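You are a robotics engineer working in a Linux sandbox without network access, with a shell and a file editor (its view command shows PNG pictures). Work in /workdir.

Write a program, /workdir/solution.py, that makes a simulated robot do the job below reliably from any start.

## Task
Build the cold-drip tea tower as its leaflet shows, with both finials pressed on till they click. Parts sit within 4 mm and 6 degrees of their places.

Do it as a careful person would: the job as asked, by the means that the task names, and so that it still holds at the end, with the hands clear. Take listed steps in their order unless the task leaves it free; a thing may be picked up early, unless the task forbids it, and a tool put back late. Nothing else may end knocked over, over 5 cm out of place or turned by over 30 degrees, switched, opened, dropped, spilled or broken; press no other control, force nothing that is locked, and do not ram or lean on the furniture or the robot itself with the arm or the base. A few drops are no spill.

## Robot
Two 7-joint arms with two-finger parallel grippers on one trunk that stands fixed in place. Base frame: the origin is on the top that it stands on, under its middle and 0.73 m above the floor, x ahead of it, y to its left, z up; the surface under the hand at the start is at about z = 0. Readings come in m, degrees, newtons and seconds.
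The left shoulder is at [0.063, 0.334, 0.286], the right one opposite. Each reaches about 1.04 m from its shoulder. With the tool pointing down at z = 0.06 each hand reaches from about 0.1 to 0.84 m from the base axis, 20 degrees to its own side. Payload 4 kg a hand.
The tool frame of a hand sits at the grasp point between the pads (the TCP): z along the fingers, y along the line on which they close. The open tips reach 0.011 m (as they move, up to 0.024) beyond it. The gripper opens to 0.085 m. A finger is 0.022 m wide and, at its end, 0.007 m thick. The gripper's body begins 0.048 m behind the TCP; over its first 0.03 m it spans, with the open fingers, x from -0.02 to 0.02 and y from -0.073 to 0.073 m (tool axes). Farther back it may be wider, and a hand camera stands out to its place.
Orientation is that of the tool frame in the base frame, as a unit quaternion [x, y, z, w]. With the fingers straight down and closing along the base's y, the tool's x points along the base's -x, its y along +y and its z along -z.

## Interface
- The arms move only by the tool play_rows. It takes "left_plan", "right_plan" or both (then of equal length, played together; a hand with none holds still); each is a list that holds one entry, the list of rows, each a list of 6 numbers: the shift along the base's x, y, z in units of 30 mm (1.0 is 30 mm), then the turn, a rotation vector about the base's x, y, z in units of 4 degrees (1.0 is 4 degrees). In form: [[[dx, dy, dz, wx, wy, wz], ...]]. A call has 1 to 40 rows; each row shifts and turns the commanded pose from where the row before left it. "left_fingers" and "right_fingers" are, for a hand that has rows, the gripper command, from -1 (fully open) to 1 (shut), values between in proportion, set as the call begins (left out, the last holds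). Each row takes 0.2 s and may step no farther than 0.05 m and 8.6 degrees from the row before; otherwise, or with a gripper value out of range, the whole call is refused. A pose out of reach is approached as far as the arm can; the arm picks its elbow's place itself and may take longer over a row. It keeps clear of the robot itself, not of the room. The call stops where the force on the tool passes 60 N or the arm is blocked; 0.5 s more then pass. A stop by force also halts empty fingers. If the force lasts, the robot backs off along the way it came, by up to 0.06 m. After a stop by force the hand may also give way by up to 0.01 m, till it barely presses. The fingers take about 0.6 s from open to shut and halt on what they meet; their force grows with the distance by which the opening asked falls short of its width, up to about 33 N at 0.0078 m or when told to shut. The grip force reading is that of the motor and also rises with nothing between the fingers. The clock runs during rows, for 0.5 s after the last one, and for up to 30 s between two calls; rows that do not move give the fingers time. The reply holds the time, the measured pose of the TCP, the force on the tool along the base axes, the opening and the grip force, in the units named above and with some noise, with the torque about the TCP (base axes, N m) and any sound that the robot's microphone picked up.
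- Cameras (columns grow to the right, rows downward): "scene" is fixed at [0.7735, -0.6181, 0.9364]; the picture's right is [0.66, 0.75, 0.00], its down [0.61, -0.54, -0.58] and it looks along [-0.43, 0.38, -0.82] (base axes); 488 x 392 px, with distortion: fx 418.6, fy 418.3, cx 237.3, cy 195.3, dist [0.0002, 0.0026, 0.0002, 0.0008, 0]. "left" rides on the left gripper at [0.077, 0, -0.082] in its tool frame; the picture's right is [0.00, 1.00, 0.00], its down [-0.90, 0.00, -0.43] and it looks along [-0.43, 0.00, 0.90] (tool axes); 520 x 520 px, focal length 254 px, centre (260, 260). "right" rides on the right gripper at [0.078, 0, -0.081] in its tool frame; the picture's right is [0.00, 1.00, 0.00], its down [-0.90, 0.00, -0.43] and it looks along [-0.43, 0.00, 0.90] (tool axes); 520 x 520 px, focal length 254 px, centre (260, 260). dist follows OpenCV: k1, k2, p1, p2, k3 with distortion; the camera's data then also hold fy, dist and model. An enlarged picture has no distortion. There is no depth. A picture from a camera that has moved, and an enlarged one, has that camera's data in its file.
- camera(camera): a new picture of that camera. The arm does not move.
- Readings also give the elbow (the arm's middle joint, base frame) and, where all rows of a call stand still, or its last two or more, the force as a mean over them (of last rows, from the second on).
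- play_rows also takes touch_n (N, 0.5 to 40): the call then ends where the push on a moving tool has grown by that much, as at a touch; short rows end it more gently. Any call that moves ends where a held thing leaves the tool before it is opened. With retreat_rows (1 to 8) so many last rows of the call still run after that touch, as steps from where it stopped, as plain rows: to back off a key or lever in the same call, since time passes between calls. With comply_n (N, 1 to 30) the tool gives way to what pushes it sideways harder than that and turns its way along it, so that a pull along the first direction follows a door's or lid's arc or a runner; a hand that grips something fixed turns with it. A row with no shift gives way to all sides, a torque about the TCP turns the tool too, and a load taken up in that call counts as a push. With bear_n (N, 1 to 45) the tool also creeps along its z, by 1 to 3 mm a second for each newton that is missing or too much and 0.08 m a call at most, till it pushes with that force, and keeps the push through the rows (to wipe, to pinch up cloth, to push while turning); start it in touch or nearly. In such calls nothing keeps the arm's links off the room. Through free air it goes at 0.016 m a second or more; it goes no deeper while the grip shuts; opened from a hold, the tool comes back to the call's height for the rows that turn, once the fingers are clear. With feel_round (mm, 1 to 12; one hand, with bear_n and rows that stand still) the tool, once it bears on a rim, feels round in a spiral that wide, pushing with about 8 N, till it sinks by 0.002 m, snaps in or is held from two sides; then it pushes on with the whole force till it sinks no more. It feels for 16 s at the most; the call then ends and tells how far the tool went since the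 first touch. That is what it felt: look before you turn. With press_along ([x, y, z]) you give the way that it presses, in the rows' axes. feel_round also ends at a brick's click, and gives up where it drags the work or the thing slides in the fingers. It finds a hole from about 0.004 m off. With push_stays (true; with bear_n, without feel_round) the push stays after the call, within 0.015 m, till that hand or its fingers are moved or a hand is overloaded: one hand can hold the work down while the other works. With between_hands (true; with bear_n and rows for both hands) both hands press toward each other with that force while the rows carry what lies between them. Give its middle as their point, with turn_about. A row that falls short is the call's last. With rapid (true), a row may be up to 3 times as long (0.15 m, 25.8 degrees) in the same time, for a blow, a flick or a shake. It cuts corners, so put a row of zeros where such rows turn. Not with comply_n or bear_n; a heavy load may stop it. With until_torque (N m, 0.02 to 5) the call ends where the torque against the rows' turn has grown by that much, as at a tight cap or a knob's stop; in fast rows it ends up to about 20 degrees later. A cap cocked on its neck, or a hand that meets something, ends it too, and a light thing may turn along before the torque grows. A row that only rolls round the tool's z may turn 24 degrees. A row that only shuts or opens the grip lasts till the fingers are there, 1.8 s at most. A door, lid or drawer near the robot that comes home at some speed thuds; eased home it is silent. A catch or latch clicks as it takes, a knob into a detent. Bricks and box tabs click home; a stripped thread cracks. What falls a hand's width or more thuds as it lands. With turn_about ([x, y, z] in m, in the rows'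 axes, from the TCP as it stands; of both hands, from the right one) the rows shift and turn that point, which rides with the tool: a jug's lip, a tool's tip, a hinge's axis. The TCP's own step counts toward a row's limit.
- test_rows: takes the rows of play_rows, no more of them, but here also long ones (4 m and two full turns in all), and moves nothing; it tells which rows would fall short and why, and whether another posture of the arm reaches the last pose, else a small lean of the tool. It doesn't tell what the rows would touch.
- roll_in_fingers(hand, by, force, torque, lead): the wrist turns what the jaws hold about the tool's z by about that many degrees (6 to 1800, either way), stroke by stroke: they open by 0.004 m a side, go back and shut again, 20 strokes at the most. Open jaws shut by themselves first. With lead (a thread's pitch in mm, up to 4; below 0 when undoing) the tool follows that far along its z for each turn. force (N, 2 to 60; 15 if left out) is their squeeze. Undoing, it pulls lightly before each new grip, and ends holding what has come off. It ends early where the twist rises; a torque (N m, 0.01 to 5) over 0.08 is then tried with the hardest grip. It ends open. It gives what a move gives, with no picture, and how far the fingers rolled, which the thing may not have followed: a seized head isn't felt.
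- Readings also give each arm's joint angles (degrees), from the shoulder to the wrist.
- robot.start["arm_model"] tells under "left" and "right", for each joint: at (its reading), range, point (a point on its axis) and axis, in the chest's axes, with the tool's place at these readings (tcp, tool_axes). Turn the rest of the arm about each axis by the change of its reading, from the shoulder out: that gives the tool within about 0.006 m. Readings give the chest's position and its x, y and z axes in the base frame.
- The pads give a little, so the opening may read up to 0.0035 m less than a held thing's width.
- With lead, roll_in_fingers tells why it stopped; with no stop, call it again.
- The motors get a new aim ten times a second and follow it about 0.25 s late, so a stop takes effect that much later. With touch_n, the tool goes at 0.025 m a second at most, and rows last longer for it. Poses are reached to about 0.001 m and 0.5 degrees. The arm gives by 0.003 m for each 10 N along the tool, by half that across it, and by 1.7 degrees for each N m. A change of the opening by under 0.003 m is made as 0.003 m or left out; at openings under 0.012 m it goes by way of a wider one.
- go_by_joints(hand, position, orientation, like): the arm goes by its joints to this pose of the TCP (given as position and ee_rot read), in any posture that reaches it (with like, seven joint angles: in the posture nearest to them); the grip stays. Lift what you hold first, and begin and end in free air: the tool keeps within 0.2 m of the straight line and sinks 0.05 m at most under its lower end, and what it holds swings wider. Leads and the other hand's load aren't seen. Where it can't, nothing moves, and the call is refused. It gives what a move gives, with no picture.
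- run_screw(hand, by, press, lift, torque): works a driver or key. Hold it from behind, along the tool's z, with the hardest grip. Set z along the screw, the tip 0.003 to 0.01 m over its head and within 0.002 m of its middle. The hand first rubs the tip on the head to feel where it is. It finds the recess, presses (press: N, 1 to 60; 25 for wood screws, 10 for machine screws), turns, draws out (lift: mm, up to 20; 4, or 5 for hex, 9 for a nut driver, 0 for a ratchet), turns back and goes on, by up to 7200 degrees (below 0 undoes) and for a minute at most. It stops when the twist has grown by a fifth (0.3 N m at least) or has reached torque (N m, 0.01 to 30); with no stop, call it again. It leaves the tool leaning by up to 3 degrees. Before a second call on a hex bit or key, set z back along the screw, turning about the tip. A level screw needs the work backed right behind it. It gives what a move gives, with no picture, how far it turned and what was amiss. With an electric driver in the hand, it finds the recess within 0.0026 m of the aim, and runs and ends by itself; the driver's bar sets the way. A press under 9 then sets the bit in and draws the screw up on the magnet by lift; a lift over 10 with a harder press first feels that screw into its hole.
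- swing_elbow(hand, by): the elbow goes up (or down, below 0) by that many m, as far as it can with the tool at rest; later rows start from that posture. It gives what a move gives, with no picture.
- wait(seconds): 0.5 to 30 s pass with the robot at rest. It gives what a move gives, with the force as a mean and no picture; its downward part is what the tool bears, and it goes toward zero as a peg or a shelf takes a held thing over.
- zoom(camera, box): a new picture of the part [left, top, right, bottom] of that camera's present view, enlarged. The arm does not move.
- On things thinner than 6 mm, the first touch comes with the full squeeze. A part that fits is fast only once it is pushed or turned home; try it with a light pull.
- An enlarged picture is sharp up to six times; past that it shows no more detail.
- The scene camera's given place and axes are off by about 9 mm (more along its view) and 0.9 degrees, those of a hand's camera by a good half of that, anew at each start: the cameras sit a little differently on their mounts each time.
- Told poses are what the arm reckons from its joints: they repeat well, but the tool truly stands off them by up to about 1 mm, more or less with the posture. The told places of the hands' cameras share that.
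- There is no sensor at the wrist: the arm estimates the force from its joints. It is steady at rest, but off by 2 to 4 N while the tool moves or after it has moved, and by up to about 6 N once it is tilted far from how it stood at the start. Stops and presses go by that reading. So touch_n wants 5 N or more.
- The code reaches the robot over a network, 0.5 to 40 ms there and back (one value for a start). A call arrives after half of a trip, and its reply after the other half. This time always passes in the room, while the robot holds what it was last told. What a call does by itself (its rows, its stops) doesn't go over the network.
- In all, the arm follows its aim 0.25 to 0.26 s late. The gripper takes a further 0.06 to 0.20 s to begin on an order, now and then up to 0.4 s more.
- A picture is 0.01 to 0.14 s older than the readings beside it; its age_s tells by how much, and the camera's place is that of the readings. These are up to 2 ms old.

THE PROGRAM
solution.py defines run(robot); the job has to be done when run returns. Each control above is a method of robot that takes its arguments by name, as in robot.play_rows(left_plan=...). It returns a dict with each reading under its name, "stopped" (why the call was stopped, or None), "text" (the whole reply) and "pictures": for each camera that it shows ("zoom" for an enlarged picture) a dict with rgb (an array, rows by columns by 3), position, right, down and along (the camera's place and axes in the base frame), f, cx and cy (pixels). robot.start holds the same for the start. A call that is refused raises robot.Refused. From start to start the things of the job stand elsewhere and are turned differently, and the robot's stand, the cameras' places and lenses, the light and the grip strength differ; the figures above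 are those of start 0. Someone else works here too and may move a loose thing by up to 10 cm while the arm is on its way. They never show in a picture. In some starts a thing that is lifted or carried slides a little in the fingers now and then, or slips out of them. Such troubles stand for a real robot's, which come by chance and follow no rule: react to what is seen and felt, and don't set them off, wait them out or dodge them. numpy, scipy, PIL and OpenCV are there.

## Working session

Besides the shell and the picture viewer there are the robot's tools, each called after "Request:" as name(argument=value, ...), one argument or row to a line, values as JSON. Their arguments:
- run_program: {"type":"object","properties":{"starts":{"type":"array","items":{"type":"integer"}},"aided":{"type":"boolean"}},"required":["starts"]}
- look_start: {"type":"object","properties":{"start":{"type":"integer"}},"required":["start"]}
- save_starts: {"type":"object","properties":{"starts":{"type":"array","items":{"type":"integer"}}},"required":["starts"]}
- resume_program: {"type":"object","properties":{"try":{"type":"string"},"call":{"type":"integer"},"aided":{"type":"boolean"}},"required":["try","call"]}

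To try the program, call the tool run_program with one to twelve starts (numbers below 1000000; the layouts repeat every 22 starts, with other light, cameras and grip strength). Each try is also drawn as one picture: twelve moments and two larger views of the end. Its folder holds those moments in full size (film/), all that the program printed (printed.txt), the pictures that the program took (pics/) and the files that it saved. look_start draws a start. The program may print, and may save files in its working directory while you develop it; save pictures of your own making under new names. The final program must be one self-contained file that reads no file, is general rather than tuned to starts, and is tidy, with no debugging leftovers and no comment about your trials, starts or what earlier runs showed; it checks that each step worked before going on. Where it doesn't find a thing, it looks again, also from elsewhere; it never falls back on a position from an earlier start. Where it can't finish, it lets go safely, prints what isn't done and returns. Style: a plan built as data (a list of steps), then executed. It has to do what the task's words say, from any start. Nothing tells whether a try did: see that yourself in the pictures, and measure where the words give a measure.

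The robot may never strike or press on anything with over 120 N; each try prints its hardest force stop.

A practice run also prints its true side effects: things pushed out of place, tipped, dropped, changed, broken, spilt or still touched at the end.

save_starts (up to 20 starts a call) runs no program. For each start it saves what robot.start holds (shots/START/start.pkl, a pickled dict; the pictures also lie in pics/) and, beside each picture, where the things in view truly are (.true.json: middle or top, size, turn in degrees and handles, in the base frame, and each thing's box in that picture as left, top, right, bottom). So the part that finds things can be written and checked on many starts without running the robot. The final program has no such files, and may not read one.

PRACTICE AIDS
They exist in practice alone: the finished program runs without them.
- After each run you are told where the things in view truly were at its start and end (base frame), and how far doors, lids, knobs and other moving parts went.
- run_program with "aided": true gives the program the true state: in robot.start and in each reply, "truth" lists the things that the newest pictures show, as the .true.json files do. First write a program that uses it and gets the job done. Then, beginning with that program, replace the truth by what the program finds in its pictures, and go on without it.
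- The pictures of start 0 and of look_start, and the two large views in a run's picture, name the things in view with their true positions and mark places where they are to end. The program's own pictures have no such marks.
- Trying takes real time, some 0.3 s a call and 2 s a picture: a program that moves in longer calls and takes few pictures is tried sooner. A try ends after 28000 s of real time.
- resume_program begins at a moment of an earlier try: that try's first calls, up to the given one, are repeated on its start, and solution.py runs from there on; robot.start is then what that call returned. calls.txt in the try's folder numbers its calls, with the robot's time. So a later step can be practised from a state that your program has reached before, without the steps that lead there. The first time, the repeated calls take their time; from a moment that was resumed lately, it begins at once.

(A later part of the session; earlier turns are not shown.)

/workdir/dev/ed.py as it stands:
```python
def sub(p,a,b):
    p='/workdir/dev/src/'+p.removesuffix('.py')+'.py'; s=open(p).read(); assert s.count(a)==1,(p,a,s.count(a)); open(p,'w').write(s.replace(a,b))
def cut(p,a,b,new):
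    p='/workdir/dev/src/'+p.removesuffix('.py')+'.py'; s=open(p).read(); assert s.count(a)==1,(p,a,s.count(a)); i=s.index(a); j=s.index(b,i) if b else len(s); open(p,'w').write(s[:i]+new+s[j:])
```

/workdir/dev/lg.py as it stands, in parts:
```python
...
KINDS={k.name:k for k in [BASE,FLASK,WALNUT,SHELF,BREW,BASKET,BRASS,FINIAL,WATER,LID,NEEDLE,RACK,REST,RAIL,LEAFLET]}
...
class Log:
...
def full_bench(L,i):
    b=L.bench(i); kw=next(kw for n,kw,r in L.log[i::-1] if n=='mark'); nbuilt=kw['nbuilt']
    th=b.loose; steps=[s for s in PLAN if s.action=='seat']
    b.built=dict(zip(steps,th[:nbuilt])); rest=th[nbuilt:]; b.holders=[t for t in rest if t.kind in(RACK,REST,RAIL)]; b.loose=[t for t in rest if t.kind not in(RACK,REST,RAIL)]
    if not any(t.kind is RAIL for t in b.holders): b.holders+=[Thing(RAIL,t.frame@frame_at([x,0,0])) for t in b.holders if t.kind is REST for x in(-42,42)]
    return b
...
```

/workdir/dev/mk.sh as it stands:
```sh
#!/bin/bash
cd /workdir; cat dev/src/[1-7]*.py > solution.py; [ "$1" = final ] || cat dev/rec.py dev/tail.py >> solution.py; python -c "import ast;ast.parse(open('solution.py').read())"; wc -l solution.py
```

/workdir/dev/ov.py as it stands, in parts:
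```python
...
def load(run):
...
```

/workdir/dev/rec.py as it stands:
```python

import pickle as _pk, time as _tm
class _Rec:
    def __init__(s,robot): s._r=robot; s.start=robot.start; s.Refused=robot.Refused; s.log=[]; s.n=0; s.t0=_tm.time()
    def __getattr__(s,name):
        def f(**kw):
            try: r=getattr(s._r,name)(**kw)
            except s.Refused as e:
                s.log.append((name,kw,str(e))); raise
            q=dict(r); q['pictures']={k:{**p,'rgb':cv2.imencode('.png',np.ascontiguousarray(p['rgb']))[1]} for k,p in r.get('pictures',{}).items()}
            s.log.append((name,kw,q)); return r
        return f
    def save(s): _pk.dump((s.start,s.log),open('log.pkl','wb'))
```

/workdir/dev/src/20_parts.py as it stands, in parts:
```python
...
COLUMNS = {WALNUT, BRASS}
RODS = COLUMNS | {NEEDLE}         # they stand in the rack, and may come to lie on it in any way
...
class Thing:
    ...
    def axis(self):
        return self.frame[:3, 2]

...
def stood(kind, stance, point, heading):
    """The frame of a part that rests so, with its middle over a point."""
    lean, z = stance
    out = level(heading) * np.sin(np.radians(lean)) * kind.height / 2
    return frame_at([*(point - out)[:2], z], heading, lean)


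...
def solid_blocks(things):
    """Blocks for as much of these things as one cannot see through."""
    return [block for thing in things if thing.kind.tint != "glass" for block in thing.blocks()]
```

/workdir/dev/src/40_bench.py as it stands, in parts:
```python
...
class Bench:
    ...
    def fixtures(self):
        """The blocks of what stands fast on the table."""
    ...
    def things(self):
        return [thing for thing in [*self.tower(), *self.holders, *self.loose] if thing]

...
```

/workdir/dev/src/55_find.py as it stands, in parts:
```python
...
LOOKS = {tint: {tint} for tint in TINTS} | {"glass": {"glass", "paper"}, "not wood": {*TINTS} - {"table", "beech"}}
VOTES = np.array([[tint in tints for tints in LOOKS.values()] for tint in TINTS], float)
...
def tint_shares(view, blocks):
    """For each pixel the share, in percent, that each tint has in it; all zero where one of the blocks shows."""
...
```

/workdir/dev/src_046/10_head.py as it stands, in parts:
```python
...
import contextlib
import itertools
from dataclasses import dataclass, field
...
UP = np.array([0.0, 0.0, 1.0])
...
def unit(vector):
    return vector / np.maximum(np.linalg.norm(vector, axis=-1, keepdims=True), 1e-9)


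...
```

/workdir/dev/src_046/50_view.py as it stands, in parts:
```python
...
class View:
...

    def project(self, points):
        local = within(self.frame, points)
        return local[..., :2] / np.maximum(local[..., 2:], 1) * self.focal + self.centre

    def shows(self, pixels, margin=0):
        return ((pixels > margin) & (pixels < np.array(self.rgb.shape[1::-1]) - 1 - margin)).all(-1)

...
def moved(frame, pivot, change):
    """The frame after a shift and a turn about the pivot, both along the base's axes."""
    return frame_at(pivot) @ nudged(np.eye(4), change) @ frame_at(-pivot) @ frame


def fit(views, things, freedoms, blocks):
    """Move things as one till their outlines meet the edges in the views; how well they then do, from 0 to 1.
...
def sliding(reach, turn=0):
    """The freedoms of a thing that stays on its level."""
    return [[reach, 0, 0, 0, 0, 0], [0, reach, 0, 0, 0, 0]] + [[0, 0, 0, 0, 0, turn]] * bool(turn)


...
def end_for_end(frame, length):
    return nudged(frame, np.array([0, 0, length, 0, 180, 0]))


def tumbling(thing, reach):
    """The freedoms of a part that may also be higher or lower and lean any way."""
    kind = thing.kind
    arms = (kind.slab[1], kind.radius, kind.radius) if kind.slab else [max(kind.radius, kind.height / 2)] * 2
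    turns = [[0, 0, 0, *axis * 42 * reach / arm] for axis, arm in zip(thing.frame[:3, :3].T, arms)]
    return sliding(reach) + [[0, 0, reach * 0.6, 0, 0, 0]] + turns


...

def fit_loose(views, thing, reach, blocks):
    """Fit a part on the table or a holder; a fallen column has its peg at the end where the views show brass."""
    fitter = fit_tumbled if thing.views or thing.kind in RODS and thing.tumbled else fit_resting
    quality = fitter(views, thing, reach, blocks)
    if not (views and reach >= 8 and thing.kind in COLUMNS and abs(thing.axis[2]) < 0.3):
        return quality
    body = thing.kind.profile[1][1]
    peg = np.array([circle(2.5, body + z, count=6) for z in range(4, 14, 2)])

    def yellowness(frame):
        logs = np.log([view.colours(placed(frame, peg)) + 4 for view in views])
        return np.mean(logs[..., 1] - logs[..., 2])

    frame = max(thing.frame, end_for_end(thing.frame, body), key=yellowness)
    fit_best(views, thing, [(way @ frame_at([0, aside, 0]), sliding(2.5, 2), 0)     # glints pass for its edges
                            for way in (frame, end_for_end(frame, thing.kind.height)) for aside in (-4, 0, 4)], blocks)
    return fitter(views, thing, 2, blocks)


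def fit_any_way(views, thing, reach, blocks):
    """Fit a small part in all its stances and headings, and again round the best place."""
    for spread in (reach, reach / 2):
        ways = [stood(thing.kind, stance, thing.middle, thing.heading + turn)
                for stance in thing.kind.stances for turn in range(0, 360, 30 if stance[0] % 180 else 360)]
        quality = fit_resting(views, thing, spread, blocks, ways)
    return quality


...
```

View /workdir/dev/a.png

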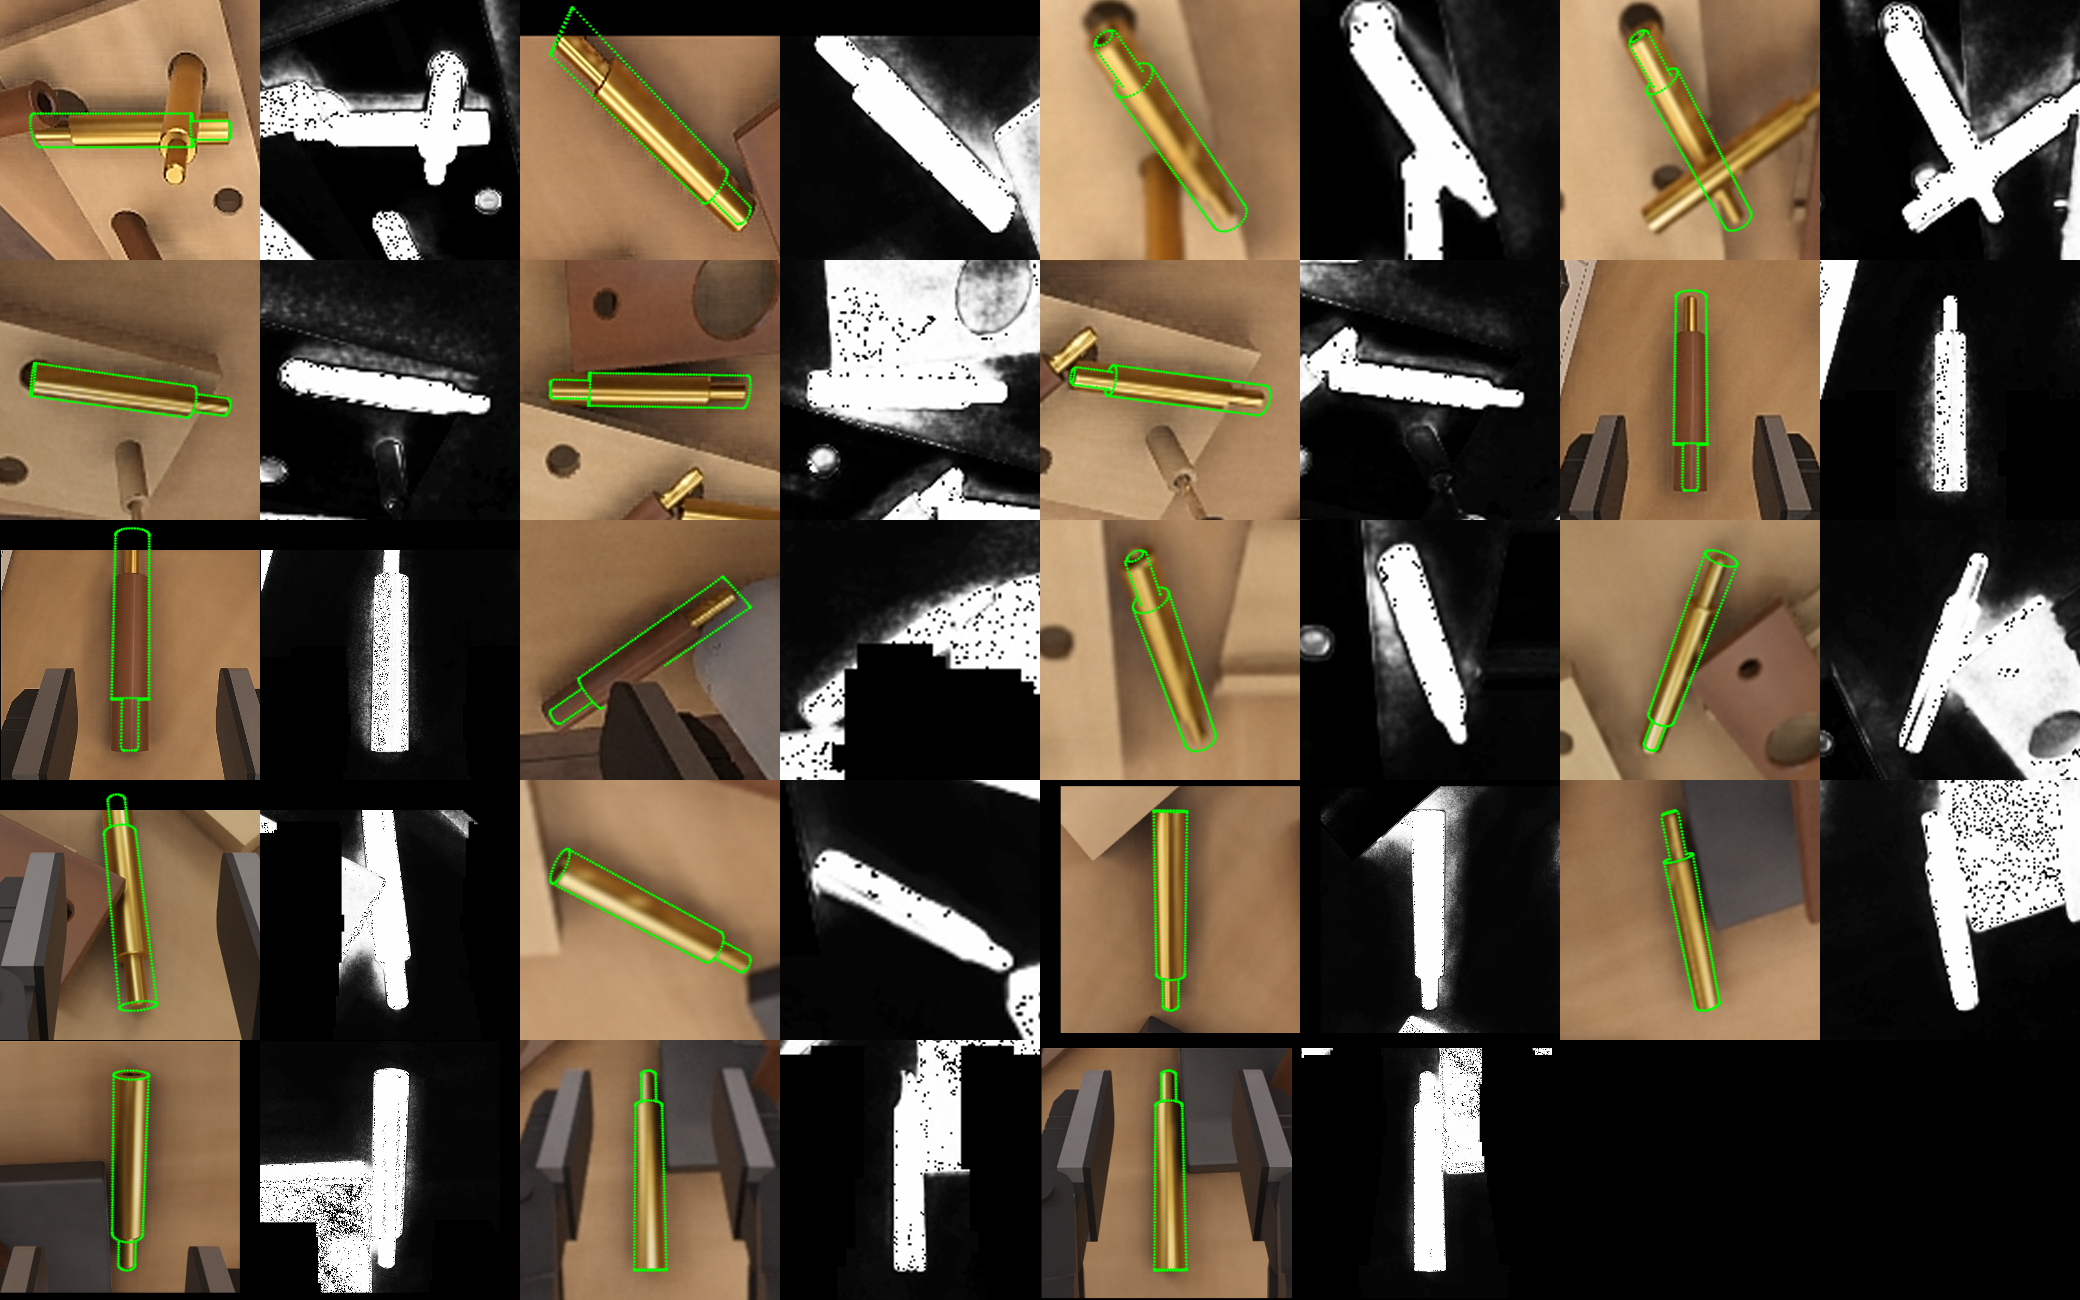

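```bash
cd /workdir/dev; export OMP_NUM_THREADS=1; cp -r src src_047; cat > e11.py <<'EOF'
from ed import *
cut('50_view','def fit_loose(views','def fit_any_way(','''def fit_silhouette(views, thing, reach, freedoms):
    """Move a fallen column till its outline holds what is not wood in the views; with a long reach, either way round."""
    kind, chance, results = thing.kind, np.random.default_rng(0), []
    heights = np.arange(2, kind.height, 4)
    radii = np.interp(heights, *np.transpose(kind.profile)[::-1])
    marks = [(z, side * out, weight) for z, r in zip(heights, radii) for side in (-1, 1)
             for out, weight in ((r - 2, 1), (r + 2, -1), (r / 3, 0.5), (r + 5, -0.5))]
    ends = [(end + way * z, 0, -np.sign(z)) for end, way in ((0, -1), (kind.height, 1)) for z in (-4, -2, 2, 4)]
    along, across, weights = np.transpose(marks + ends)
    freedoms = np.vstack([freedoms, [*thing.axis * reach, 0, 0, 0]])
    for flips, frame in enumerate([thing.frame, end_for_end(thing.frame, kind.height)][:1 + (reach >= 8)]):
        way, changes = Thing(kind, frame), np.zeros((400, 6))
        for spread in np.geomspace(1, 0.06, 5):
            changes += chance.normal(0, spread, (400, len(freedoms))) @ freedoms
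            scores = 0
            for view in views:
                points = way.foot + np.outer(along, way.axis)
                points += across[:, None] * unit(np.cross(way.axis, points - view.eye))
                points = points + changes[:, None, :3] + np.cross(np.radians(changes[:, None, 3:]), points - way.middle)
                scores += cv2.remap(view.foreign, view.project(points).astype(np.float32), None, 1) @ weights
            changes = changes[np.argsort(-scores)[:20].repeat(20)]
        results.append((scores.max() - flips, moved(frame, way.middle, changes[0])))
    thing.frame = max(results, key=lambda result: result[0])[1]


def fit_loose(views, thing, reach, blocks):
    """Fit a part on the table or a holder; a fallen column, whose glints pass for edges, first by its colour."""
    free = thing.views or thing.kind in RODS and thing.tumbled
    if views and reach > 2 and thing.kind in COLUMNS and abs(thing.axis[2]) < 0.3:
        fit_silhouette(views, thing, reach, tumbling(thing, reach) if free else sliding(reach, reach))
        reach = 1.5
    return (fit_tumbled if free else fit_resting)(views, thing, reach, blocks)


''')
sub('50_view','''    def project(self, points):''','''    @functools.cached_property
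    def foreign(self):
        """For each pixel, how much it looks unlike the table's wood: from -0.5 to 0.5, and 0 where the hand shows."""
        return (tint_shares(self, []) @ (VOTES[:, list(LOOKS).index("not wood")] - 0.5) / 100).astype(np.float32)

    def project(self, points):''')
sub('10_head','import itertools','import functools\nimport itertools')
EOF
python e11.py; cat > t83.py <<'EOF'
from lg import *
S=pickle.load(open('cols2.pkl','rb')); rng=np.random.default_rng(1); R=[]; t0=time.time()
for k,(run,name,c,yaw,ns) in enumerate(S):
    L=Log(run); kind=KINDS[name]; T=Thing(kind,stood(kind,(90,c[2]),c,yaw+(90 if k in(4,12,13) else -90)))
    b=full_bench(L,ns[0][0]); blocks=b.fixtures()+solid_blocks(o for o in b.things() if not(o.kind is kind and np.linalg.norm(o.middle-c)<60))
    wide=[n for n,z in ns if not z]; sets=[wide[i:i+4] for i in range(0,min(len(wide),8)-2,4)]
    if c[2]<15: sets+=[[n] for n,z in ns if z][:7]
    for s in sets:
        vs=[L.view(n) for n in s]; out=[]
        for trial in range(3):
            f=T.frame if (trial!=1) else end_for_end(T.frame,kind.height)
            ch=np.r_[T.axis*rng.uniform(-12,12)+np.cross(UP,T.axis)*rng.uniform(-6,6),0,0,rng.uniform(-6,6)]
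            x=Thing(kind,moved(f,T.middle,ch)); q=fit_loose(vs,x,9,blocks); d=x.middle-T.middle
            out.append('%s a%5.1f c%5.1f z%4.1f q%.2f'%('FLIP' if x.axis@T.axis<0 else '    ',d@T.axis,d@np.cross(UP,T.axis),d[2],q)); R.append((x.axis@T.axis<0,np.linalg.norm(d)))
        print(k,s[0],len(s),' | '.join(out),flush=True)
R=np.array(R); print('flips',R[:,0].sum(),'>3mm',(R[:,1]>3).sum(),'of',len(R),time.time()-t0)
EOF
(python t83.py > o1.txt 2>&1 & SRC=src_047 python t83.py > o2.txt 2>&1; wait); cat o1.txt; tail -1 o2.txt
```

```text
0 583 4      a  1.2 c  0.3 z-0.7 q0.62 |      a  1.2 c  0.3 z-0.7 q0.62 |      a  1.2 c  0.3 z-0.7 q0.62
0 618 4      a  1.2 c  0.0 z-0.2 q0.59 |      a  1.5 c -0.1 z-1.7 q0.60 |      a  1.2 c -0.1 z-1.7 q0.60
1 618 4      a  0.5 c  1.0 z 0.0 q0.55 |      a  0.4 c  1.0 z 0.0 q0.55 |      a  0.5 c  1.0 z 0.0 q0.55
2 631 4      a -0.0 c -0.1 z-0.5 q0.51 |      a -0.0 c -0.1 z-0.4 q0.51 |      a  0.1 c -0.2 z-0.9 q0.51
3 666 4      a -0.5 c  0.2 z-0.8 q0.47 |      a -0.5 c  0.2 z-0.8 q0.47 |      a -3.9 c  0.4 z-0.1 q0.40
3 701 4      a -0.9 c -0.1 z 0.1 q0.45 |      a -0.5 c  0.5 z-1.1 q0.46 |      a -0.5 c  0.5 z-1.1 q0.46
4 584 4      a -0.6 c  0.1 z-0.1 q0.63 |      a -0.6 c  0.1 z-0.1 q0.63 |      a -0.6 c  0.1 z-0.1 q0.63
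5 624 4      a -0.6 c -0.0 z 0.0 q0.39 |      a -0.6 c -0.0 z 0.0 q0.40 |      a -0.6 c -0.0 z 0.0 q0.40
5 659 4      a -0.7 c  0.4 z 0.0 q0.37 |      a -0.8 c  0.4 z 0.0 q0.37 |      a -0.7 c  0.4 z 0.0 q0.37
6 624 4      a -0.5 c -0.1 z-0.1 q0.64 |      a  3.6 c -0.2 z-0.2 q0.51 |      a -0.5 c -0.1 z-0.2 q0.64
6 659 4      a -0.2 c  0.3 z-0.6 q0.68 |      a -0.2 c  0.3 z-0.6 q0.68 |      a -0.2 c  0.3 z-0.6 q0.68
7 422 1      a -0.5 c  0.3 z 0.0 q0.74 |      a -0.5 c  0.3 z 0.0 q0.74 |      a -0.5 c  0.3 z 0.0 q0.74
7 428 1      a -0.8 c  0.5 z 0.0 q0.82 |      a -0.8 c  0.5 z 0.0 q0.82 |      a -0.8 c  0.5 z 0.0 q0.82
7 437 1      a -1.6 c  0.2 z 0.0 q0.72 |      a -0.6 c  0.2 z 0.0 q0.73 |      a -0.6 c  0.2 z 0.0 q0.73
7 442 1      a -2.1 c  0.0 z-0.0 q0.74 |      a -2.1 c  0.0 z 0.0 q0.74 |      a -2.1 c  0.0 z 0.0 q0.74
8 945 4      a -1.2 c -0.4 z-0.0 q0.64 |      a -1.2 c -0.4 z 0.0 q0.64 |      a -1.2 c -0.4 z 0.0 q0.64
9 925 4      a  0.5 c  0.1 z 0.0 q0.38 |      a  0.5 c -0.6 z 0.0 q0.37 |      a  0.5 c -0.4 z 0.0 q0.37
10 1204 4      a  0.1 c  0.4 z 0.0 q0.66 |      a  0.1 c  0.4 z-0.0 q0.66 |      a  0.1 c  0.4 z 0.0 q0.66
10 1253 4      a  0.4 c  1.2 z 0.0 q0.58 |      a  0.4 c  1.2 z-0.0 q0.58 |      a  0.4 c  1.2 z 0.0 q0.58
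10 1741 1      a  2.8 c -0.2 z 0.0 q0.73 |      a  2.8 c -0.2 z-0.0 q0.73 |      a  5.9 c -0.2 z 0.0 q0.64
11 937 4 FLIP a -0.0 c -1.3 z-0.0 q0.47 | FLIP a -0.0 c -1.3 z-0.0 q0.47 | FLIP a -0.0 c -1.3 z-0.0 q0.47
11 1054 4 FLIP a  0.8 c  1.6 z-0.0 q0.42 | FLIP a  0.9 c  1.6 z-0.0 q0.43 | FLIP a  0.8 c  1.6 z-0.0 q0.42
11 1049 1 FLIP a -2.4 c  0.8 z-0.0 q0.67 | FLIP a -2.4 c  0.8 z-0.0 q0.68 | FLIP a -4.4 c  0.8 z-0.0 q0.66
11 1058 1 FLIP a -2.1 c  0.6 z-0.0 q0.68 | FLIP a -4.0 c  0.6 z-0.0 q0.68 | FLIP a -4.0 c  0.6 z-0.0 q0.68
11 1063 1 FLIP a  0.0 c  0.7 z-0.0 q0.84 | FLIP a  0.0 c  0.7 z-0.0 q0.84 | FLIP a -2.0 c  0.7 z-0.0 q0.74
11 1116 1 FLIP a -2.2 c  0.7 z-0.0 q0.68 | FLIP a -2.4 c  0.7 z-0.0 q0.67 | FLIP a -0.4 c  0.7 z-0.0 q0.74
11 1125 1 FLIP a -4.1 c  0.6 z-0.0 q0.67 | FLIP a -3.0 c  0.6 z-0.0 q0.69 | FLIP a -0.0 c  0.7 z-0.0 q0.78
11 1130 1 FLIP a -1.2 c  0.5 z-0.0 q0.74 | FLIP a -2.5 c  0.5 z-0.0 q0.71 | FLIP a -1.2 c  0.5 z-0.0 q0.74
12 1145 4      a -0.9 c -0.0 z 0.0 q0.46 |      a -0.9 c -0.0 z 0.0 q0.45 |      a -0.9 c -0.0 z 0.0 q0.46
12 1206 4      a -1.0 c  0.1 z 0.0 q0.44 |      a -1.0 c  0.1 z 0.0 q0.44 |      a -1.0 c  0.1 z 0.0 q0.44
12 1197 1      a -1.7 c  0.0 z 0.0 q0.76 |      a -1.7 c  0.0 z 0.0 q0.75 |      a -1.7 c  0.0 z 0.0 q0.76
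12 1261 1      a -0.9 c  0.0 z 0.0 q0.73 |      a -0.9 c  0.0 z 0.0 q0.73 |      a -0.9 c  0.0 z 0.0 q0.73
12 1271 1      a -1.5 c  0.1 z 0.0 q0.72 |      a -1.5 c  0.1 z 0.0 q0.72 |      a -1.5 c  0.1 z 0.0 q0.72
12 1280 1      a -1.6 c  0.3 z 0.0 q0.75 |      a -1.6 c  0.3 z 0.0 q0.75 |      a -1.0 c  0.3 z 0.0 q0.77
12 1290 1      a -1.7 c  0.1 z 0.0 q0.72 |      a -1.7 c  0.1 z 0.0 q0.71 |      a -1.7 c  0.1 z-0.0 q0.72
12 1298 1      a -0.8 c  0.2 z-0.0 q0.72 |      a -1.8 c  0.2 z 0.0 q0.74 |      a -1.8 c  0.2 z-0.0 q0.74
12 1303 1      a -0.8 c  0.1 z 0.0 q0.74 |      a -0.9 c  0.1 z 0.0 q0.74 |      a  3.2 c  0.0 z-0.0 q0.63
13 1564 1      a -0.4 c  0.7 z 0.0 q0.73 |      a -0.4 c  0.7 z-0.0 q0.73 |      a -1.3 c  0.6 z 0.0 q0.70
13 1572 1      a -1.4 c  0.5 z 0.0 q0.68 |      a -0.4 c  0.5 z 0.0 q0.67 |      a -0.4 c  0.5 z 0.0 q0.67
13 1577 1      a  3.1 c  0.5 z 0.0 q0.60 |      a -0.7 c  0.4 z 0.0 q0.71 |      a -0.7 c  0.4 z 0.0 q0.71
13 1633 1      a -0.1 c -0.7 z 0.0 q0.65 |      a -0.1 c -0.7 z 0.0 q0.66 |      a -0.1 c -0.7 z 0.0 q0.67
13 1640 1      a -0.5 c -0.4 z 0.0 q0.73 |      a -0.5 c -0.4 z 0.0 q0.72 |      a -0.5 c -0.4 z-0.0 q0.73
13 1648 1      a -5.6 c -0.5 z-0.0 q0.60 |      a -5.6 c -0.5 z 0.0 q0.61 |      a -5.5 c -0.5 z-0.0 q0.60
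13 1653 1      a -6.3 c -0.3 z 0.0 q0.65 |      a -8.1 c -0.4 z-0.0 q0.66 |      a -8.1 c -0.4 z 0.0 q0.65
flips 24.0 >3mm 16 of 132 51.83471322059631
flips 36.0 >3mm 58 of 132 175.0486421585083
```

```bash
cd /workdir/dev; export OMP_NUM_THREADS=1; sed -i 's/k in(4,12,13)/k in(4,11,12,13)/' t83.py; python - <<'EOF'
from ed import *
sub('50_view','''        reach = 1.5
''','''        fit(views, [thing], [[*thing.axis * reach, 0, 0, 0]], blocks)
        reach = 1.5
''')
EOF
python t83.py | grep -v "^[0-9].*a *-\?[01]\..*a *-\?[01]\..*a *-\?[01]\."
```

```text
7 442 1      a -2.1 c  0.0 z-0.0 q0.74 |      a -2.1 c  0.0 z 0.0 q0.74 |      a -2.1 c  0.0 z 0.0 q0.74
flips 0.0 >3mm 1 of 132 79.7206163406372
```

```bash
cd /workdir/dev; cat drop3_tail.py; ./mk.sh; cat drop3_tail.py >> ../solution.py; awk 'length>120' src/*
```

```text
# ---- dev only: let parts fall on their way, at most once a step
ATTEMPTS = 8
_take0, _play0, _DROPPED, _CH = Arm.take, Rig.play, [], {}
_pick0 = Builder.pick
def _pick(self, arm, thing, grasp):
    ok = _pick0(self, arm, thing, grasp); n = len(self.bench.built); arm.drop_in = None
    rng = _CH.setdefault('rng', np.random.default_rng(int(abs(self.bench.base.foot[0]) * 1000)))
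    if ok and n not in _DROPPED and rng.uniform() < (0.35 if thing.kind is FINIAL else 0.55):
        _DROPPED.append(n); arm.drop_in = int(rng.integers(1, 11))
    elif ok and thing.kind is not FINIAL: _DROPPED.append(n)
    return ok
Builder.pick = _pick
def _play(self, arm, poses, opening=None, **options):
    k = getattr(arm, 'drop_in', None)
    if k is None or not arm.held or options:
        arm.drop_in = None
        return _play0(self, arm, poses, opening, **options)
    arm.drop_in = None; k = min(k, len(poses) - 3)
    if k < 1: return _play0(self, arm, poses, opening, **options)
    reply = _play0(self, arm, poses[:k], opening)
    if reply['stopped']: return reply
    print('dropped', arm.held.kind.name, arm.held.middle.round())
    _play0(self, arm, poses[k:k + 2], min(arm.opening + 8, 85))
    return _play0(self, arm, [arm.pose], 0) and self.call('wait', seconds=1)
Rig.play = _play
2319 solution.py
    """Move a fallen column till its outline holds what is not wood in the views; with a long reach, either way round."""
```

```bash
cd /workdir/dev; sed -i 's/"""Move a fallen column till its outline holds what is not wood in the views; with a long reach, either way round."""/"""Move a fallen column till it covers what is not wood in the views; with a long reach, either way round."""/' src/50_view.py; ./mk.sh; cat drop3_tail.py >> ../solution.py; cp -r src src_048
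```

```text
2319 solution.py
```

Request:
run_program(
  starts=[331,335,338,342,345,349],
  aided=true,
)

```text
start 331: the program ran to its end; ended at 1303 s after 707 calls; force stops 0; side effects: none; picture: runs/046_start331/film.png
truly, at the start (base frame, m): tower base middle [0.326, 0.123, 0.02], turned -17.0 degrees; drip flask middle [0.255, -0.118, 0.04], turned 109.0 degrees; walnut column middle [0.662, 0.302, 0.067], turned -165.0 degrees; brass column middle [0.68, 0.235, 0.059], turned -165.0 degrees; tower shelf middle [0.612, 0.108, 0.021], turned -174.0 degrees; walnut column middle [0.59, 0.283, 0.067], turned -165.0 degrees; brass column middle [0.608, 0.215, 0.059], turned -165.0 degrees; tower shelf middle [0.621, 0.018, 0.021], turned -174.0 degrees; short brew glass middle [0.327, 0.309, 0.032], turned 164.0 degrees; leaf basket middle [0.14, -0.086, 0.024], turned 147.0 degrees; tall water glass middle [0.104, 0.157, 0.044], turned -171.0 degrees; tank lid middle [0.187, 0.352, 0.009], turned 147.0 degrees; drip needle middle [0.536, 0.233, 0.071], turned -165.0 degrees; tower finial middle [0.379, -0.02, 0.011], turned 35.0 degrees; tower finial middle [0.177, 0.126, 0.011], turned -52.0 degrees; leaflet middle [0.64, -0.142, 0.133], turned 179.0 degrees
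truly, at the end (base frame, m): tower base middle [0.326, 0.123, 0.02], turned -17.0 degrees; drip flask middle [0.327, 0.123, 0.056], turned -178.0 degrees; walnut column middle [0.269, 0.141, 0.083], turned 157.0 degrees; brass column middle [0.269, 0.141, 0.18], turned 60.0 degrees; tower shelf middle [0.327, 0.123, 0.122], turned 163.0 degrees; walnut column middle [0.383, 0.105, 0.083], turned 102.0 degrees; brass column middle [0.383, 0.105, 0.18], turned -167.0 degrees; tower shelf middle [0.327, 0.124, 0.217], turned 163.0 degrees; short brew glass middle [0.328, 0.123, 0.145], turned 10.0 degrees; leaf basket middle [0.328, 0.124, 0.163], turned 162.0 degrees; tall water glass middle [0.326, 0.125, 0.252], turned -57.0 degrees; tank lid middle [0.325, 0.125, 0.299], turned 91.0 degrees; drip needle middle [0.326, 0.126, 0.277], turned 178.0 degrees; tower finial middle [0.383, 0.105, 0.236], turned 58.0 degrees; tower finial middle [0.269, 0.141, 0.236], turned 32.0 degrees; leaflet middle [0.64, -0.142, 0.133], turned 179.0 degrees
dropped walnut column [587. 231. 245.]
panel 2: seat the walnut column (first): the walnut column is not where it was
dropped walnut column [587. 230. 203.]
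panel 2: seat the walnut column (second): the walnut column is not where it was
dropped shelf [560.  39. 196.]
panel 3: seat the shelf: the shelf is not where it was
dropped brew glass [324. 248. 190.]
panel 4: seat the brew glass: the brew glass is not where it was
dropped leaf basket [141. -86. 171.]
panel 4: seat the leaf basket: the leaf basket is not where it was
dropped brass column [680. 236. 131.]
panel 5: seat the brass column (second): the brass column is not where it was
dropped finial [328. 280.  74.]
panel 6: seat the finial (second): the finial is not where it was
panel 6: seat the finial (second): the finial is not where it was
dropped water glass [104. 157. 104.]
panel 7: seat the water glass: the water glass is not where it was
The tower is built.
t 1303.3 real 1815

start 335: the program ran to its end; ended at 1129 s after 598 calls; force stops 0; side effects: none; picture: runs/046_start335/film.png
truly, at the start (base frame, m): tower base middle [0.3, 0.143, 0.02], turned 178.0 degrees; drip flask middle [0.027, 0.101, 0.04], turned -12.0 degrees; walnut column middle [0.667, 0.26, 0.067], turned 163.0 degrees; brass column middle [0.647, 0.194, 0.059], turned 163.0 degrees; tower shelf middle [0.591, 0.095, 0.021], turned 169.0 degrees; walnut column middle [0.595, 0.282, 0.067], turned 163.0 degrees; brass column middle [0.575, 0.215, 0.059], turned 163.0 degrees; tower shelf middle [0.574, 0.007, 0.021], turned 169.0 degrees; short brew glass middle [0.065, -0.127, 0.032], turned 50.0 degrees; leaf basket middle [0.172, -0.053, 0.024], turned 57.0 degrees; tall water glass middle [0.262, -0.011, 0.044], turned -169.0 degrees; tank lid middle [-0.055, 0.201, 0.009], turned 118.0 degrees; drip needle middle [0.523, 0.268, 0.071], turned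 163.0 degrees; tower finial middle [0.17, 0.247, 0.011], turned 26.0 degrees; tower finial middle [0.31, 0.266, 0.011], turned -82.0 degrees; leaflet middle [0.535, -0.206, 0.133], turned -170.0 degrees
truly, at the end (base frame, m): tower base middle [0.3, 0.143, 0.02], turned 178.0 degrees; drip flask middle [0.3, 0.143, 0.056], turned -6.0 degrees; walnut column middle [0.24, 0.145, 0.083], turned 87.0 degrees; brass column middle [0.36, 0.141, 0.18], turned 176.0 degrees; tower shelf middle [0.301, 0.143, 0.122], turned 178.0 degrees; walnut column middle [0.36, 0.141, 0.083], turned 150.0 degrees; brass column middle [0.24, 0.145, 0.18], turned 176.0 degrees; tower shelf middle [0.544, -0.075, 0.005], turned -169.0 degrees; short brew glass middle [0.3, 0.143, 0.145], turned 90.0 degrees; leaf basket middle [0.3, 0.144, 0.163], turned -122.0 degrees; tall water glass middle [0.201, -0.081, 0.044], turned -139.0 degrees; tank lid middle [-0.055, 0.201, 0.009], turned 118.0 degrees; drip needle middle [0.523, 0.268, 0.071], turned 163.0 degrees; tower finial middle [0.17, 0.247, 0.011], turned 26.0 degrees; tower finial middle [0.31, 0.266, 0.011], turned -82.0 degrees; leaflet middle [0.535, -0.206, 0.133], turned -170.0 degrees
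panel 2: seat the flask: the flask has slipped down in the fingers
dropped walnut column [596. 282. 244.]
panel 2: seat the walnut column (first): the walnut column is not where it was
dropped shelf [573.   6. 105.]
panel 3: seat the shelf: the shelf is not where it was
dropped brew glass [  65. -127.  120.]
panel 4: seat the brew glass: the brew glass is not where it was
dropped leaf basket [218.  -6. 194.]
panel 4: seat the leaf basket: the leaf basket is not where it was
dropped shelf [567.   5. 130.]
panel 6: seat the shelf: the shelf is not where it was
panel 6: seat the shelf: the shelf cannot be reached
panel 6: seat the shelf: the shelf cannot be reached
panel 6: seat the shelf: the shelf cannot be reached
panel 6: seat the shelf: the shelf cannot be reached
panel 6: seat the shelf: the shelf cannot be reached
panel 6: seat the shelf: the shelf cannot be reached
panel 6: seat the shelf: the shelf cannot be reached
Not done: panel 6: seat the shelf; panel 6: seat the finial (first); panel 6: press the finial (first); panel 6: seat the finial (second); panel 6: press the finial (second); panel 7: seat the water glass; panel 8: seat the lid; panel 8: seat the drip needle
t 1129.4 real 1413

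start 338: the program ran to its end; ended at 1436 s after 768 calls; force stops 0; side effects: tower rod was dropped, not set down; tower flask was dropped, not set down; tower rod was dropped, not set down; picture: runs/046_start338/film.png
truly, at the start (base frame, m): tower base middle [0.371, 0.09, 0.02], turned -93.0 degrees; drip flask middle [0.423, 0.292, 0.04], turned 24.0 degrees; walnut column middle [0.685, 0.304, 0.067], turned 179.0 degrees; brass column middle [0.684, 0.234, 0.059], turned 179.0 degrees; tower shelf middle [0.592, 0.096, 0.021], turned -178.0 degrees; walnut column middle [0.61, 0.306, 0.067], turned 179.0 degrees; brass column middle [0.609, 0.236, 0.059], turned 179.0 degrees; tower shelf middle [0.595, 0.006, 0.021], turned -178.0 degrees; short brew glass middle [-0.088, 0.2, 0.032], turned -91.0 degrees; leaf basket middle [0.304, 0.309, 0.024], turned -154.0 degrees; tall water glass middle [0.186, -0.016, 0.044], turned 91.0 degrees; tank lid middle [0.118, 0.231, 0.009], turned -3.0 degrees; drip needle middle [0.545, 0.272, 0.071], turned 179.0 degrees; tower finial middle [0.266, 0.175, 0.011], turned 139.0 degrees; tower finial middle [0.271, 0.234, 0.011], turned 71.0 degrees; leaflet middle [0.49, -0.189, 0.133], turned -171.0 degrees
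truly, at the end (base frame, m): tower base middle [0.371, 0.09, 0.02], turned -93.0 degrees; drip flask middle [0.371, 0.09, 0.056], turned 164.0 degrees; walnut column middle [0.368, 0.03, 0.083], turned 130.0 degrees; tower shelf middle [0.371, 0.09, 0.217], turned 87.0 degrees; walnut column middle [0.374, 0.15, 0.083], turned 71.0 degrees; brass column middle [0.368, 0.03, 0.18], turned 79.0 degrees; tower shelf middle [0.37, 0.091, 0.122], turned -93.0 degrees; short brew glass middle [0.37, 0.09, 0.145], turned 10.0 degrees; leaf basket middle [0.37, 0.09, 0.163], turned -173.0 degrees; tall water glass middle [0.37, 0.091, 0.252], turned 43.0 degrees; tank lid middle [0.371, 0.09, 0.299], turned 173.0 degrees; drip needle middle [0.544, 0.272, 0.071], turned 179.0 degrees; tower finial middle [0.374, 0.15, 0.236], turned -38.0 degrees; tower finial middle [0.368, 0.03, 0.236], turned 58.0 degrees; leaflet middle [0.49, -0.189, 0.133], turned -171.0 degrees
dropped flask [422. 216. 188.]
panel 2: seat the flask: the flask is not where it was
dropped brass column [608. 235. 198.]
panel 5: seat the brass column (first): the brass column is not where it was
dropped brass column [683. 235. 198.]
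panel 5: seat the brass column (second): the brass column is not where it was
dropped shelf [532.  95. 169.]
panel 6: seat the shelf: the shelf is not where it was
dropped water glass [187. -15. 137.]
panel 7: seat the water glass: the water glass is not where it was
panel 8: seat the drip needle: the drip needle cannot be reached
panel 8: seat the drip needle: the drip needle is not where it was
panel 8: seat the drip needle: the drip needle cannot be reached
panel 8: seat the drip needle: the drip needle cannot be reached
panel 8: seat the drip needle: the drip needle is not where it was
panel 8: seat the drip needle: the drip needle was not picked up
panel 8: seat the drip needle: the left hand was held up: stopped in row 4 (left hand): the force on the tool changed by as much as was asked; the commanded pose now lies on the row's line, as far along as the tool got
panel 8: seat the drip needle: the drip needle cannot be reached
Not done: panel 8: seat the drip needle
t 1435.9 real 1991

start 342: the program ran to its end; ended at 758 s after 425 calls; force stops 0; side effects: none; picture: runs/046_start342/film.png
truly, at the start (base frame, m): tower base middle [0.342, -0.175, 0.02], turned -29.0 degrees; drip flask middle [0.392, -0.01, 0.04], turned -166.0 degrees; walnut column middle [0.642, -0.335, 0.067], turned 139.0 degrees; brass column middle [0.596, -0.388, 0.059], turned 139.0 degrees; tower shelf middle [0.477, -0.389, 0.021], turned 137.0 degrees; walnut column middle [0.586, -0.286, 0.067], turned 139.0 degrees; brass column middle [0.54, -0.339, 0.059], turned 139.0 degrees; tower shelf middle [0.416, -0.455, 0.021], turned 137.0 degrees; short brew glass middle [0.194, 0.094, 0.032], turned -150.0 degrees; leaf basket middle [0.149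, 0.18, 0.024], turned 34.0 degrees; tall water glass middle [0.033, -0.217, 0.044], turned -122.0 degrees; tank lid middle [0.202, -0.06, 0.009], turned -33.0 degrees; drip needle middle [0.514, -0.269, 0.071], turned 139.0 degrees; tower finial middle [0.226, 0.027, 0.011], turned 22.0 degrees; tower finial middle [0.118, -0.158, 0.011], turned -68.0 degrees; shelf rest middle [0.447, -0.422, 0.008], turned 137.0 degrees
truly, at the end (base frame, m): 
dropped walnut column [ 585. -286.  244.]
panel 2: seat the walnut column (first): the walnut column is not where it was
dropped walnut column [ 643. -335.  177.]
panel 2: seat the walnut column (second): the walnut column is not where it was
dropped shelf [ 415. -456.  152.]
panel 3: seat the shelf: the shelf is not where it was
dropped leaf basket [146. 117. 162.]
panel 4: seat the leaf basket: the leaf basket is not where it was
panel 4: seat the leaf basket: the leaf basket cannot be reached
panel 4: seat the leaf basket: the leaf basket was not picked up
panel 4: seat the leaf basket: the leaf basket is not where it was
panel 4: seat the leaf basket: the leaf basket cannot be reached
panel 4: seat the leaf basket: the leaf basket cannot be reached
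panel 4: seat the leaf basket: the leaf basket is not where it was
panel 4: seat the leaf basket: the leaf basket cannot be reached
Not done: panel 4: seat the leaf basket; panel 5: seat the brass column (first); panel 5: seat the brass column (second); panel 6: seat the shelf; panel 6: seat the finial (first); panel 6: press the finial (first); panel 6: seat the finial (second); panel 6: press the finial (second); panel 7: seat the water glass; panel 8: seat the lid; panel 8: seat the drip needle
t 758.0 real 928

start 345: the program ran to its end; ended at 1446 s after 753 calls; force stops 0; side effects: none; picture: runs/046_start345/film.png
truly, at the start (base frame, m): tower base middle [0.405, -0.043, 0.02], turned 65.0 degrees; drip flask middle [0.37, -0.247, 0.04], turned 48.0 degrees; walnut column middle [0.652, -0.237, 0.067], turned 142.0 degrees; brass column middle [0.609, -0.293, 0.059], turned 142.0 degrees; tower shelf middle [0.503, -0.321, 0.021], turned 137.0 degrees; walnut column middle [0.592, -0.191, 0.067], turned 142.0 degrees; brass column middle [0.549, -0.247, 0.059], turned 142.0 degrees; tower shelf middle [0.441, -0.386, 0.021], turned 137.0 degrees; short brew glass middle [0.127, -0.142, 0.032], turned 164.0 degrees; leaf basket middle [0.181, -0.21, 0.024], turned 73.0 degrees; tall water glass middle [0.29, -0.158, 0.044], turned 43.0 degrees; tank lid middle [0.177, 0.12, 0.009], turned -16.0 degrees; drip needle middle [0.519, -0.179, 0.071], turned 142.0 degrees; tower finial middle [0.261, 0.045, 0.011], turned 95.0 degrees; tower finial middle [0.339, 0.07, 0.011], turned 69.0 degrees; leaflet middle [0.385, -0.611, 0.133], turned 132.0 degrees
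truly, at the end (base frame, m): tower base middle [0.405, -0.043, 0.02], turned 65.0 degrees; drip flask middle [0.405, -0.042, 0.056], turned 38.0 degrees; walnut column middle [0.379, -0.097, 0.083], turned -154.0 degrees; brass column middle [0.43, 0.011, 0.18], turned -148.0 degrees; tower shelf middle [0.405, -0.043, 0.217], turned -116.0 degrees; walnut column middle [0.43, 0.011, 0.083], turned -152.0 degrees; brass column middle [0.379, -0.096, 0.18], turned -123.0 degrees; tower shelf middle [0.405, -0.042, 0.122], turned -116.0 degrees; short brew glass middle [0.406, -0.042, 0.145], turned 156.0 degrees; leaf basket middle [0.405, -0.042, 0.163], turned 92.0 degrees; tall water glass middle [0.406, -0.043, 0.252], turned 63.0 degrees; tank lid middle [0.406, -0.043, 0.299], turned 17.0 degrees; drip needle middle [0.441, -0.112, 0.025], turned -128.0 degrees; tower finial middle [0.43, 0.011, 0.236], turned -101.0 degrees; tower finial middle [0.379, -0.096, 0.236], turned 110.0 degrees; leaflet middle [0.385, -0.611, 0.133], turned 132.0 degrees
panel 2: seat the walnut column (first): the drip needle is not where it was
dropped walnut column [ 546. -103.  216.]
panel 2: seat the walnut column (second): the walnut column is not where it was
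dropped shelf [ 503. -321.  153.]
panel 3: seat the shelf: the shelf is not where it was
dropped brew glass [131. -98. 118.]
panel 4: seat the brew glass: the brew glass is not where it was
dropped brass column [ 529. -192.  227.]
panel 5: seat the brass column (first): the brass column is not where it was
dropped finial [ 141. -157.   96.]
panel 6: seat the finial (first): the finial is not where it was
dropped lid [178. 119.  69.]
panel 8: seat the lid: the lid is not where it was
dropped drip needle [ 500. -163.  296.]
panel 8: seat the drip needle: the drip needle is not where it was
panel 8: seat the drip needle: the drip needle cannot be reached
panel 8: seat the drip needle: the drip needle cannot be reached
panel 8: seat the drip needle: the drip needle is not where it was
panel 8: seat the drip needle: the drip needle is not where it was
panel 8: seat the drip needle: the drip needle is not where it was
panel 8: seat the drip needle: the drip needle is not where it was
panel 8: seat the drip needle: the drip needle cannot be reached
Not done: panel 8: seat the drip needle
t 1445.9 real 1984

start 349: the program ran to its end; ended at 1144 s after 618 calls; force stops 0; side effects: none; picture: runs/046_start349/film.png
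truly, at the start (base frame, m): tower base middle [0.4, -0.061, 0.02], turned -42.0 degrees; drip flask middle [0.084, -0.113, 0.04], turned 16.0 degrees; walnut column middle [0.669, -0.273, 0.067], turned 119.0 degrees; brass column middle [0.608, -0.307, 0.059], turned 119.0 degrees; tower shelf middle [0.37, -0.281, 0.021], turned 130.0 degrees; walnut column middle [0.632, -0.208, 0.067], turned 119.0 degrees; brass column middle [0.571, -0.242, 0.059], turned 119.0 degrees; tower shelf middle [0.301, -0.339, 0.021], turned 130.0 degrees; short brew glass middle [0.194, -0.054, 0.032], turned 22.0 degrees; leaf basket middle [0.187, 0.206, 0.024], turned -105.0 degrees; tall water glass middle [0.205, -0.181, 0.044], turned 51.0 degrees; tank lid middle [0.251, 0.102, 0.009], turned -58.0 degrees; drip needle middle [0.57, -0.168, 0.071], turned 119.0 degrees; tower finial middle [0.304, -0.173, 0.011], turned 17.0 degrees; shelf rest middle [0.335, -0.31, 0.008], turned 130.0 degrees; column rack middle [0.605, -0.231, 0.033], turned 119.0 degrees
truly, at the end (base frame, m): tower base middle [0.4, -0.061, 0.02], turned -42.0 degrees; drip flask middle [0.401, -0.061, 0.056], turned 168.0 degrees; walnut column middle [0.445, -0.101, 0.083], turned 93.0 degrees; brass column middle [0.444, -0.102, 0.18], turned 93.0 degrees; tower shelf middle [0.381, -0.188, 0.005], turned 124.0 degrees; walnut column middle [0.355, -0.021, 0.083], turned 91.0 degrees; brass column middle [0.356, -0.022, 0.18], turned 36.0 degrees; tower shelf middle [0.4, -0.061, 0.122], turned 138.0 degrees; short brew glass middle [0.4, -0.061, 0.145], turned 25.0 degrees; leaf basket middle [0.399, -0.061, 0.163], turned -170.0 degrees; tall water glass middle [0.205, -0.181, 0.044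], turned 51.0 degrees; tank lid middle [0.251, 0.102, 0.009], turned -58.0 degrees; drip needle middle [0.57, -0.168, 0.071], turned 119.0 degrees; tower finial middle [0.107, 0.009, 0.011], turned -67.0 degrees; tower finial middle [0.199, -0.039, 0.011], turned 31.0 degrees; leaflet middle [0.256, -0.573, 0.133], turned 129.0 degrees
dropped flask [  84. -112.  110.]
panel 2: seat the flask: the flask is not where it was
dropped walnut column [ 551. -106.  245.]
panel 2: seat the walnut column (second): the walnut column is not where it was
dropped shelf [ 364. -216.  172.]
panel 3: seat the shelf: the shelf is not where it was
dropped leaf basket [194. 203. 111.]
panel 4: seat the leaf basket: the leaf basket is not where it was
dropped brass column [ 571. -243.  194.]
panel 5: seat the brass column (second): the brass column is not where it was
panel 6: seat the shelf: the shelf is not where it was
panel 6: seat the shelf: the shelf cannot be reached
panel 6: seat the shelf: the shelf cannot be reached
panel 6: seat the shelf: the shelf cannot be reached
panel 6: seat the shelf: the shelf cannot be reached
panel 6: seat the shelf: the shelf is not where it was
panel 6: seat the shelf: the shelf is not where it was
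panel 6: seat the shelf: the shelf is not where it was
Not done: panel 6: seat the shelf; panel 6: seat the finial (first); panel 6: press the finial (first); panel 6: seat the finial (second); panel 6: press the finial (second); panel 7: seat the water glass; panel 8: seat the lid; panel 8: seat the drip needle
t 1143.8 real 1520
```

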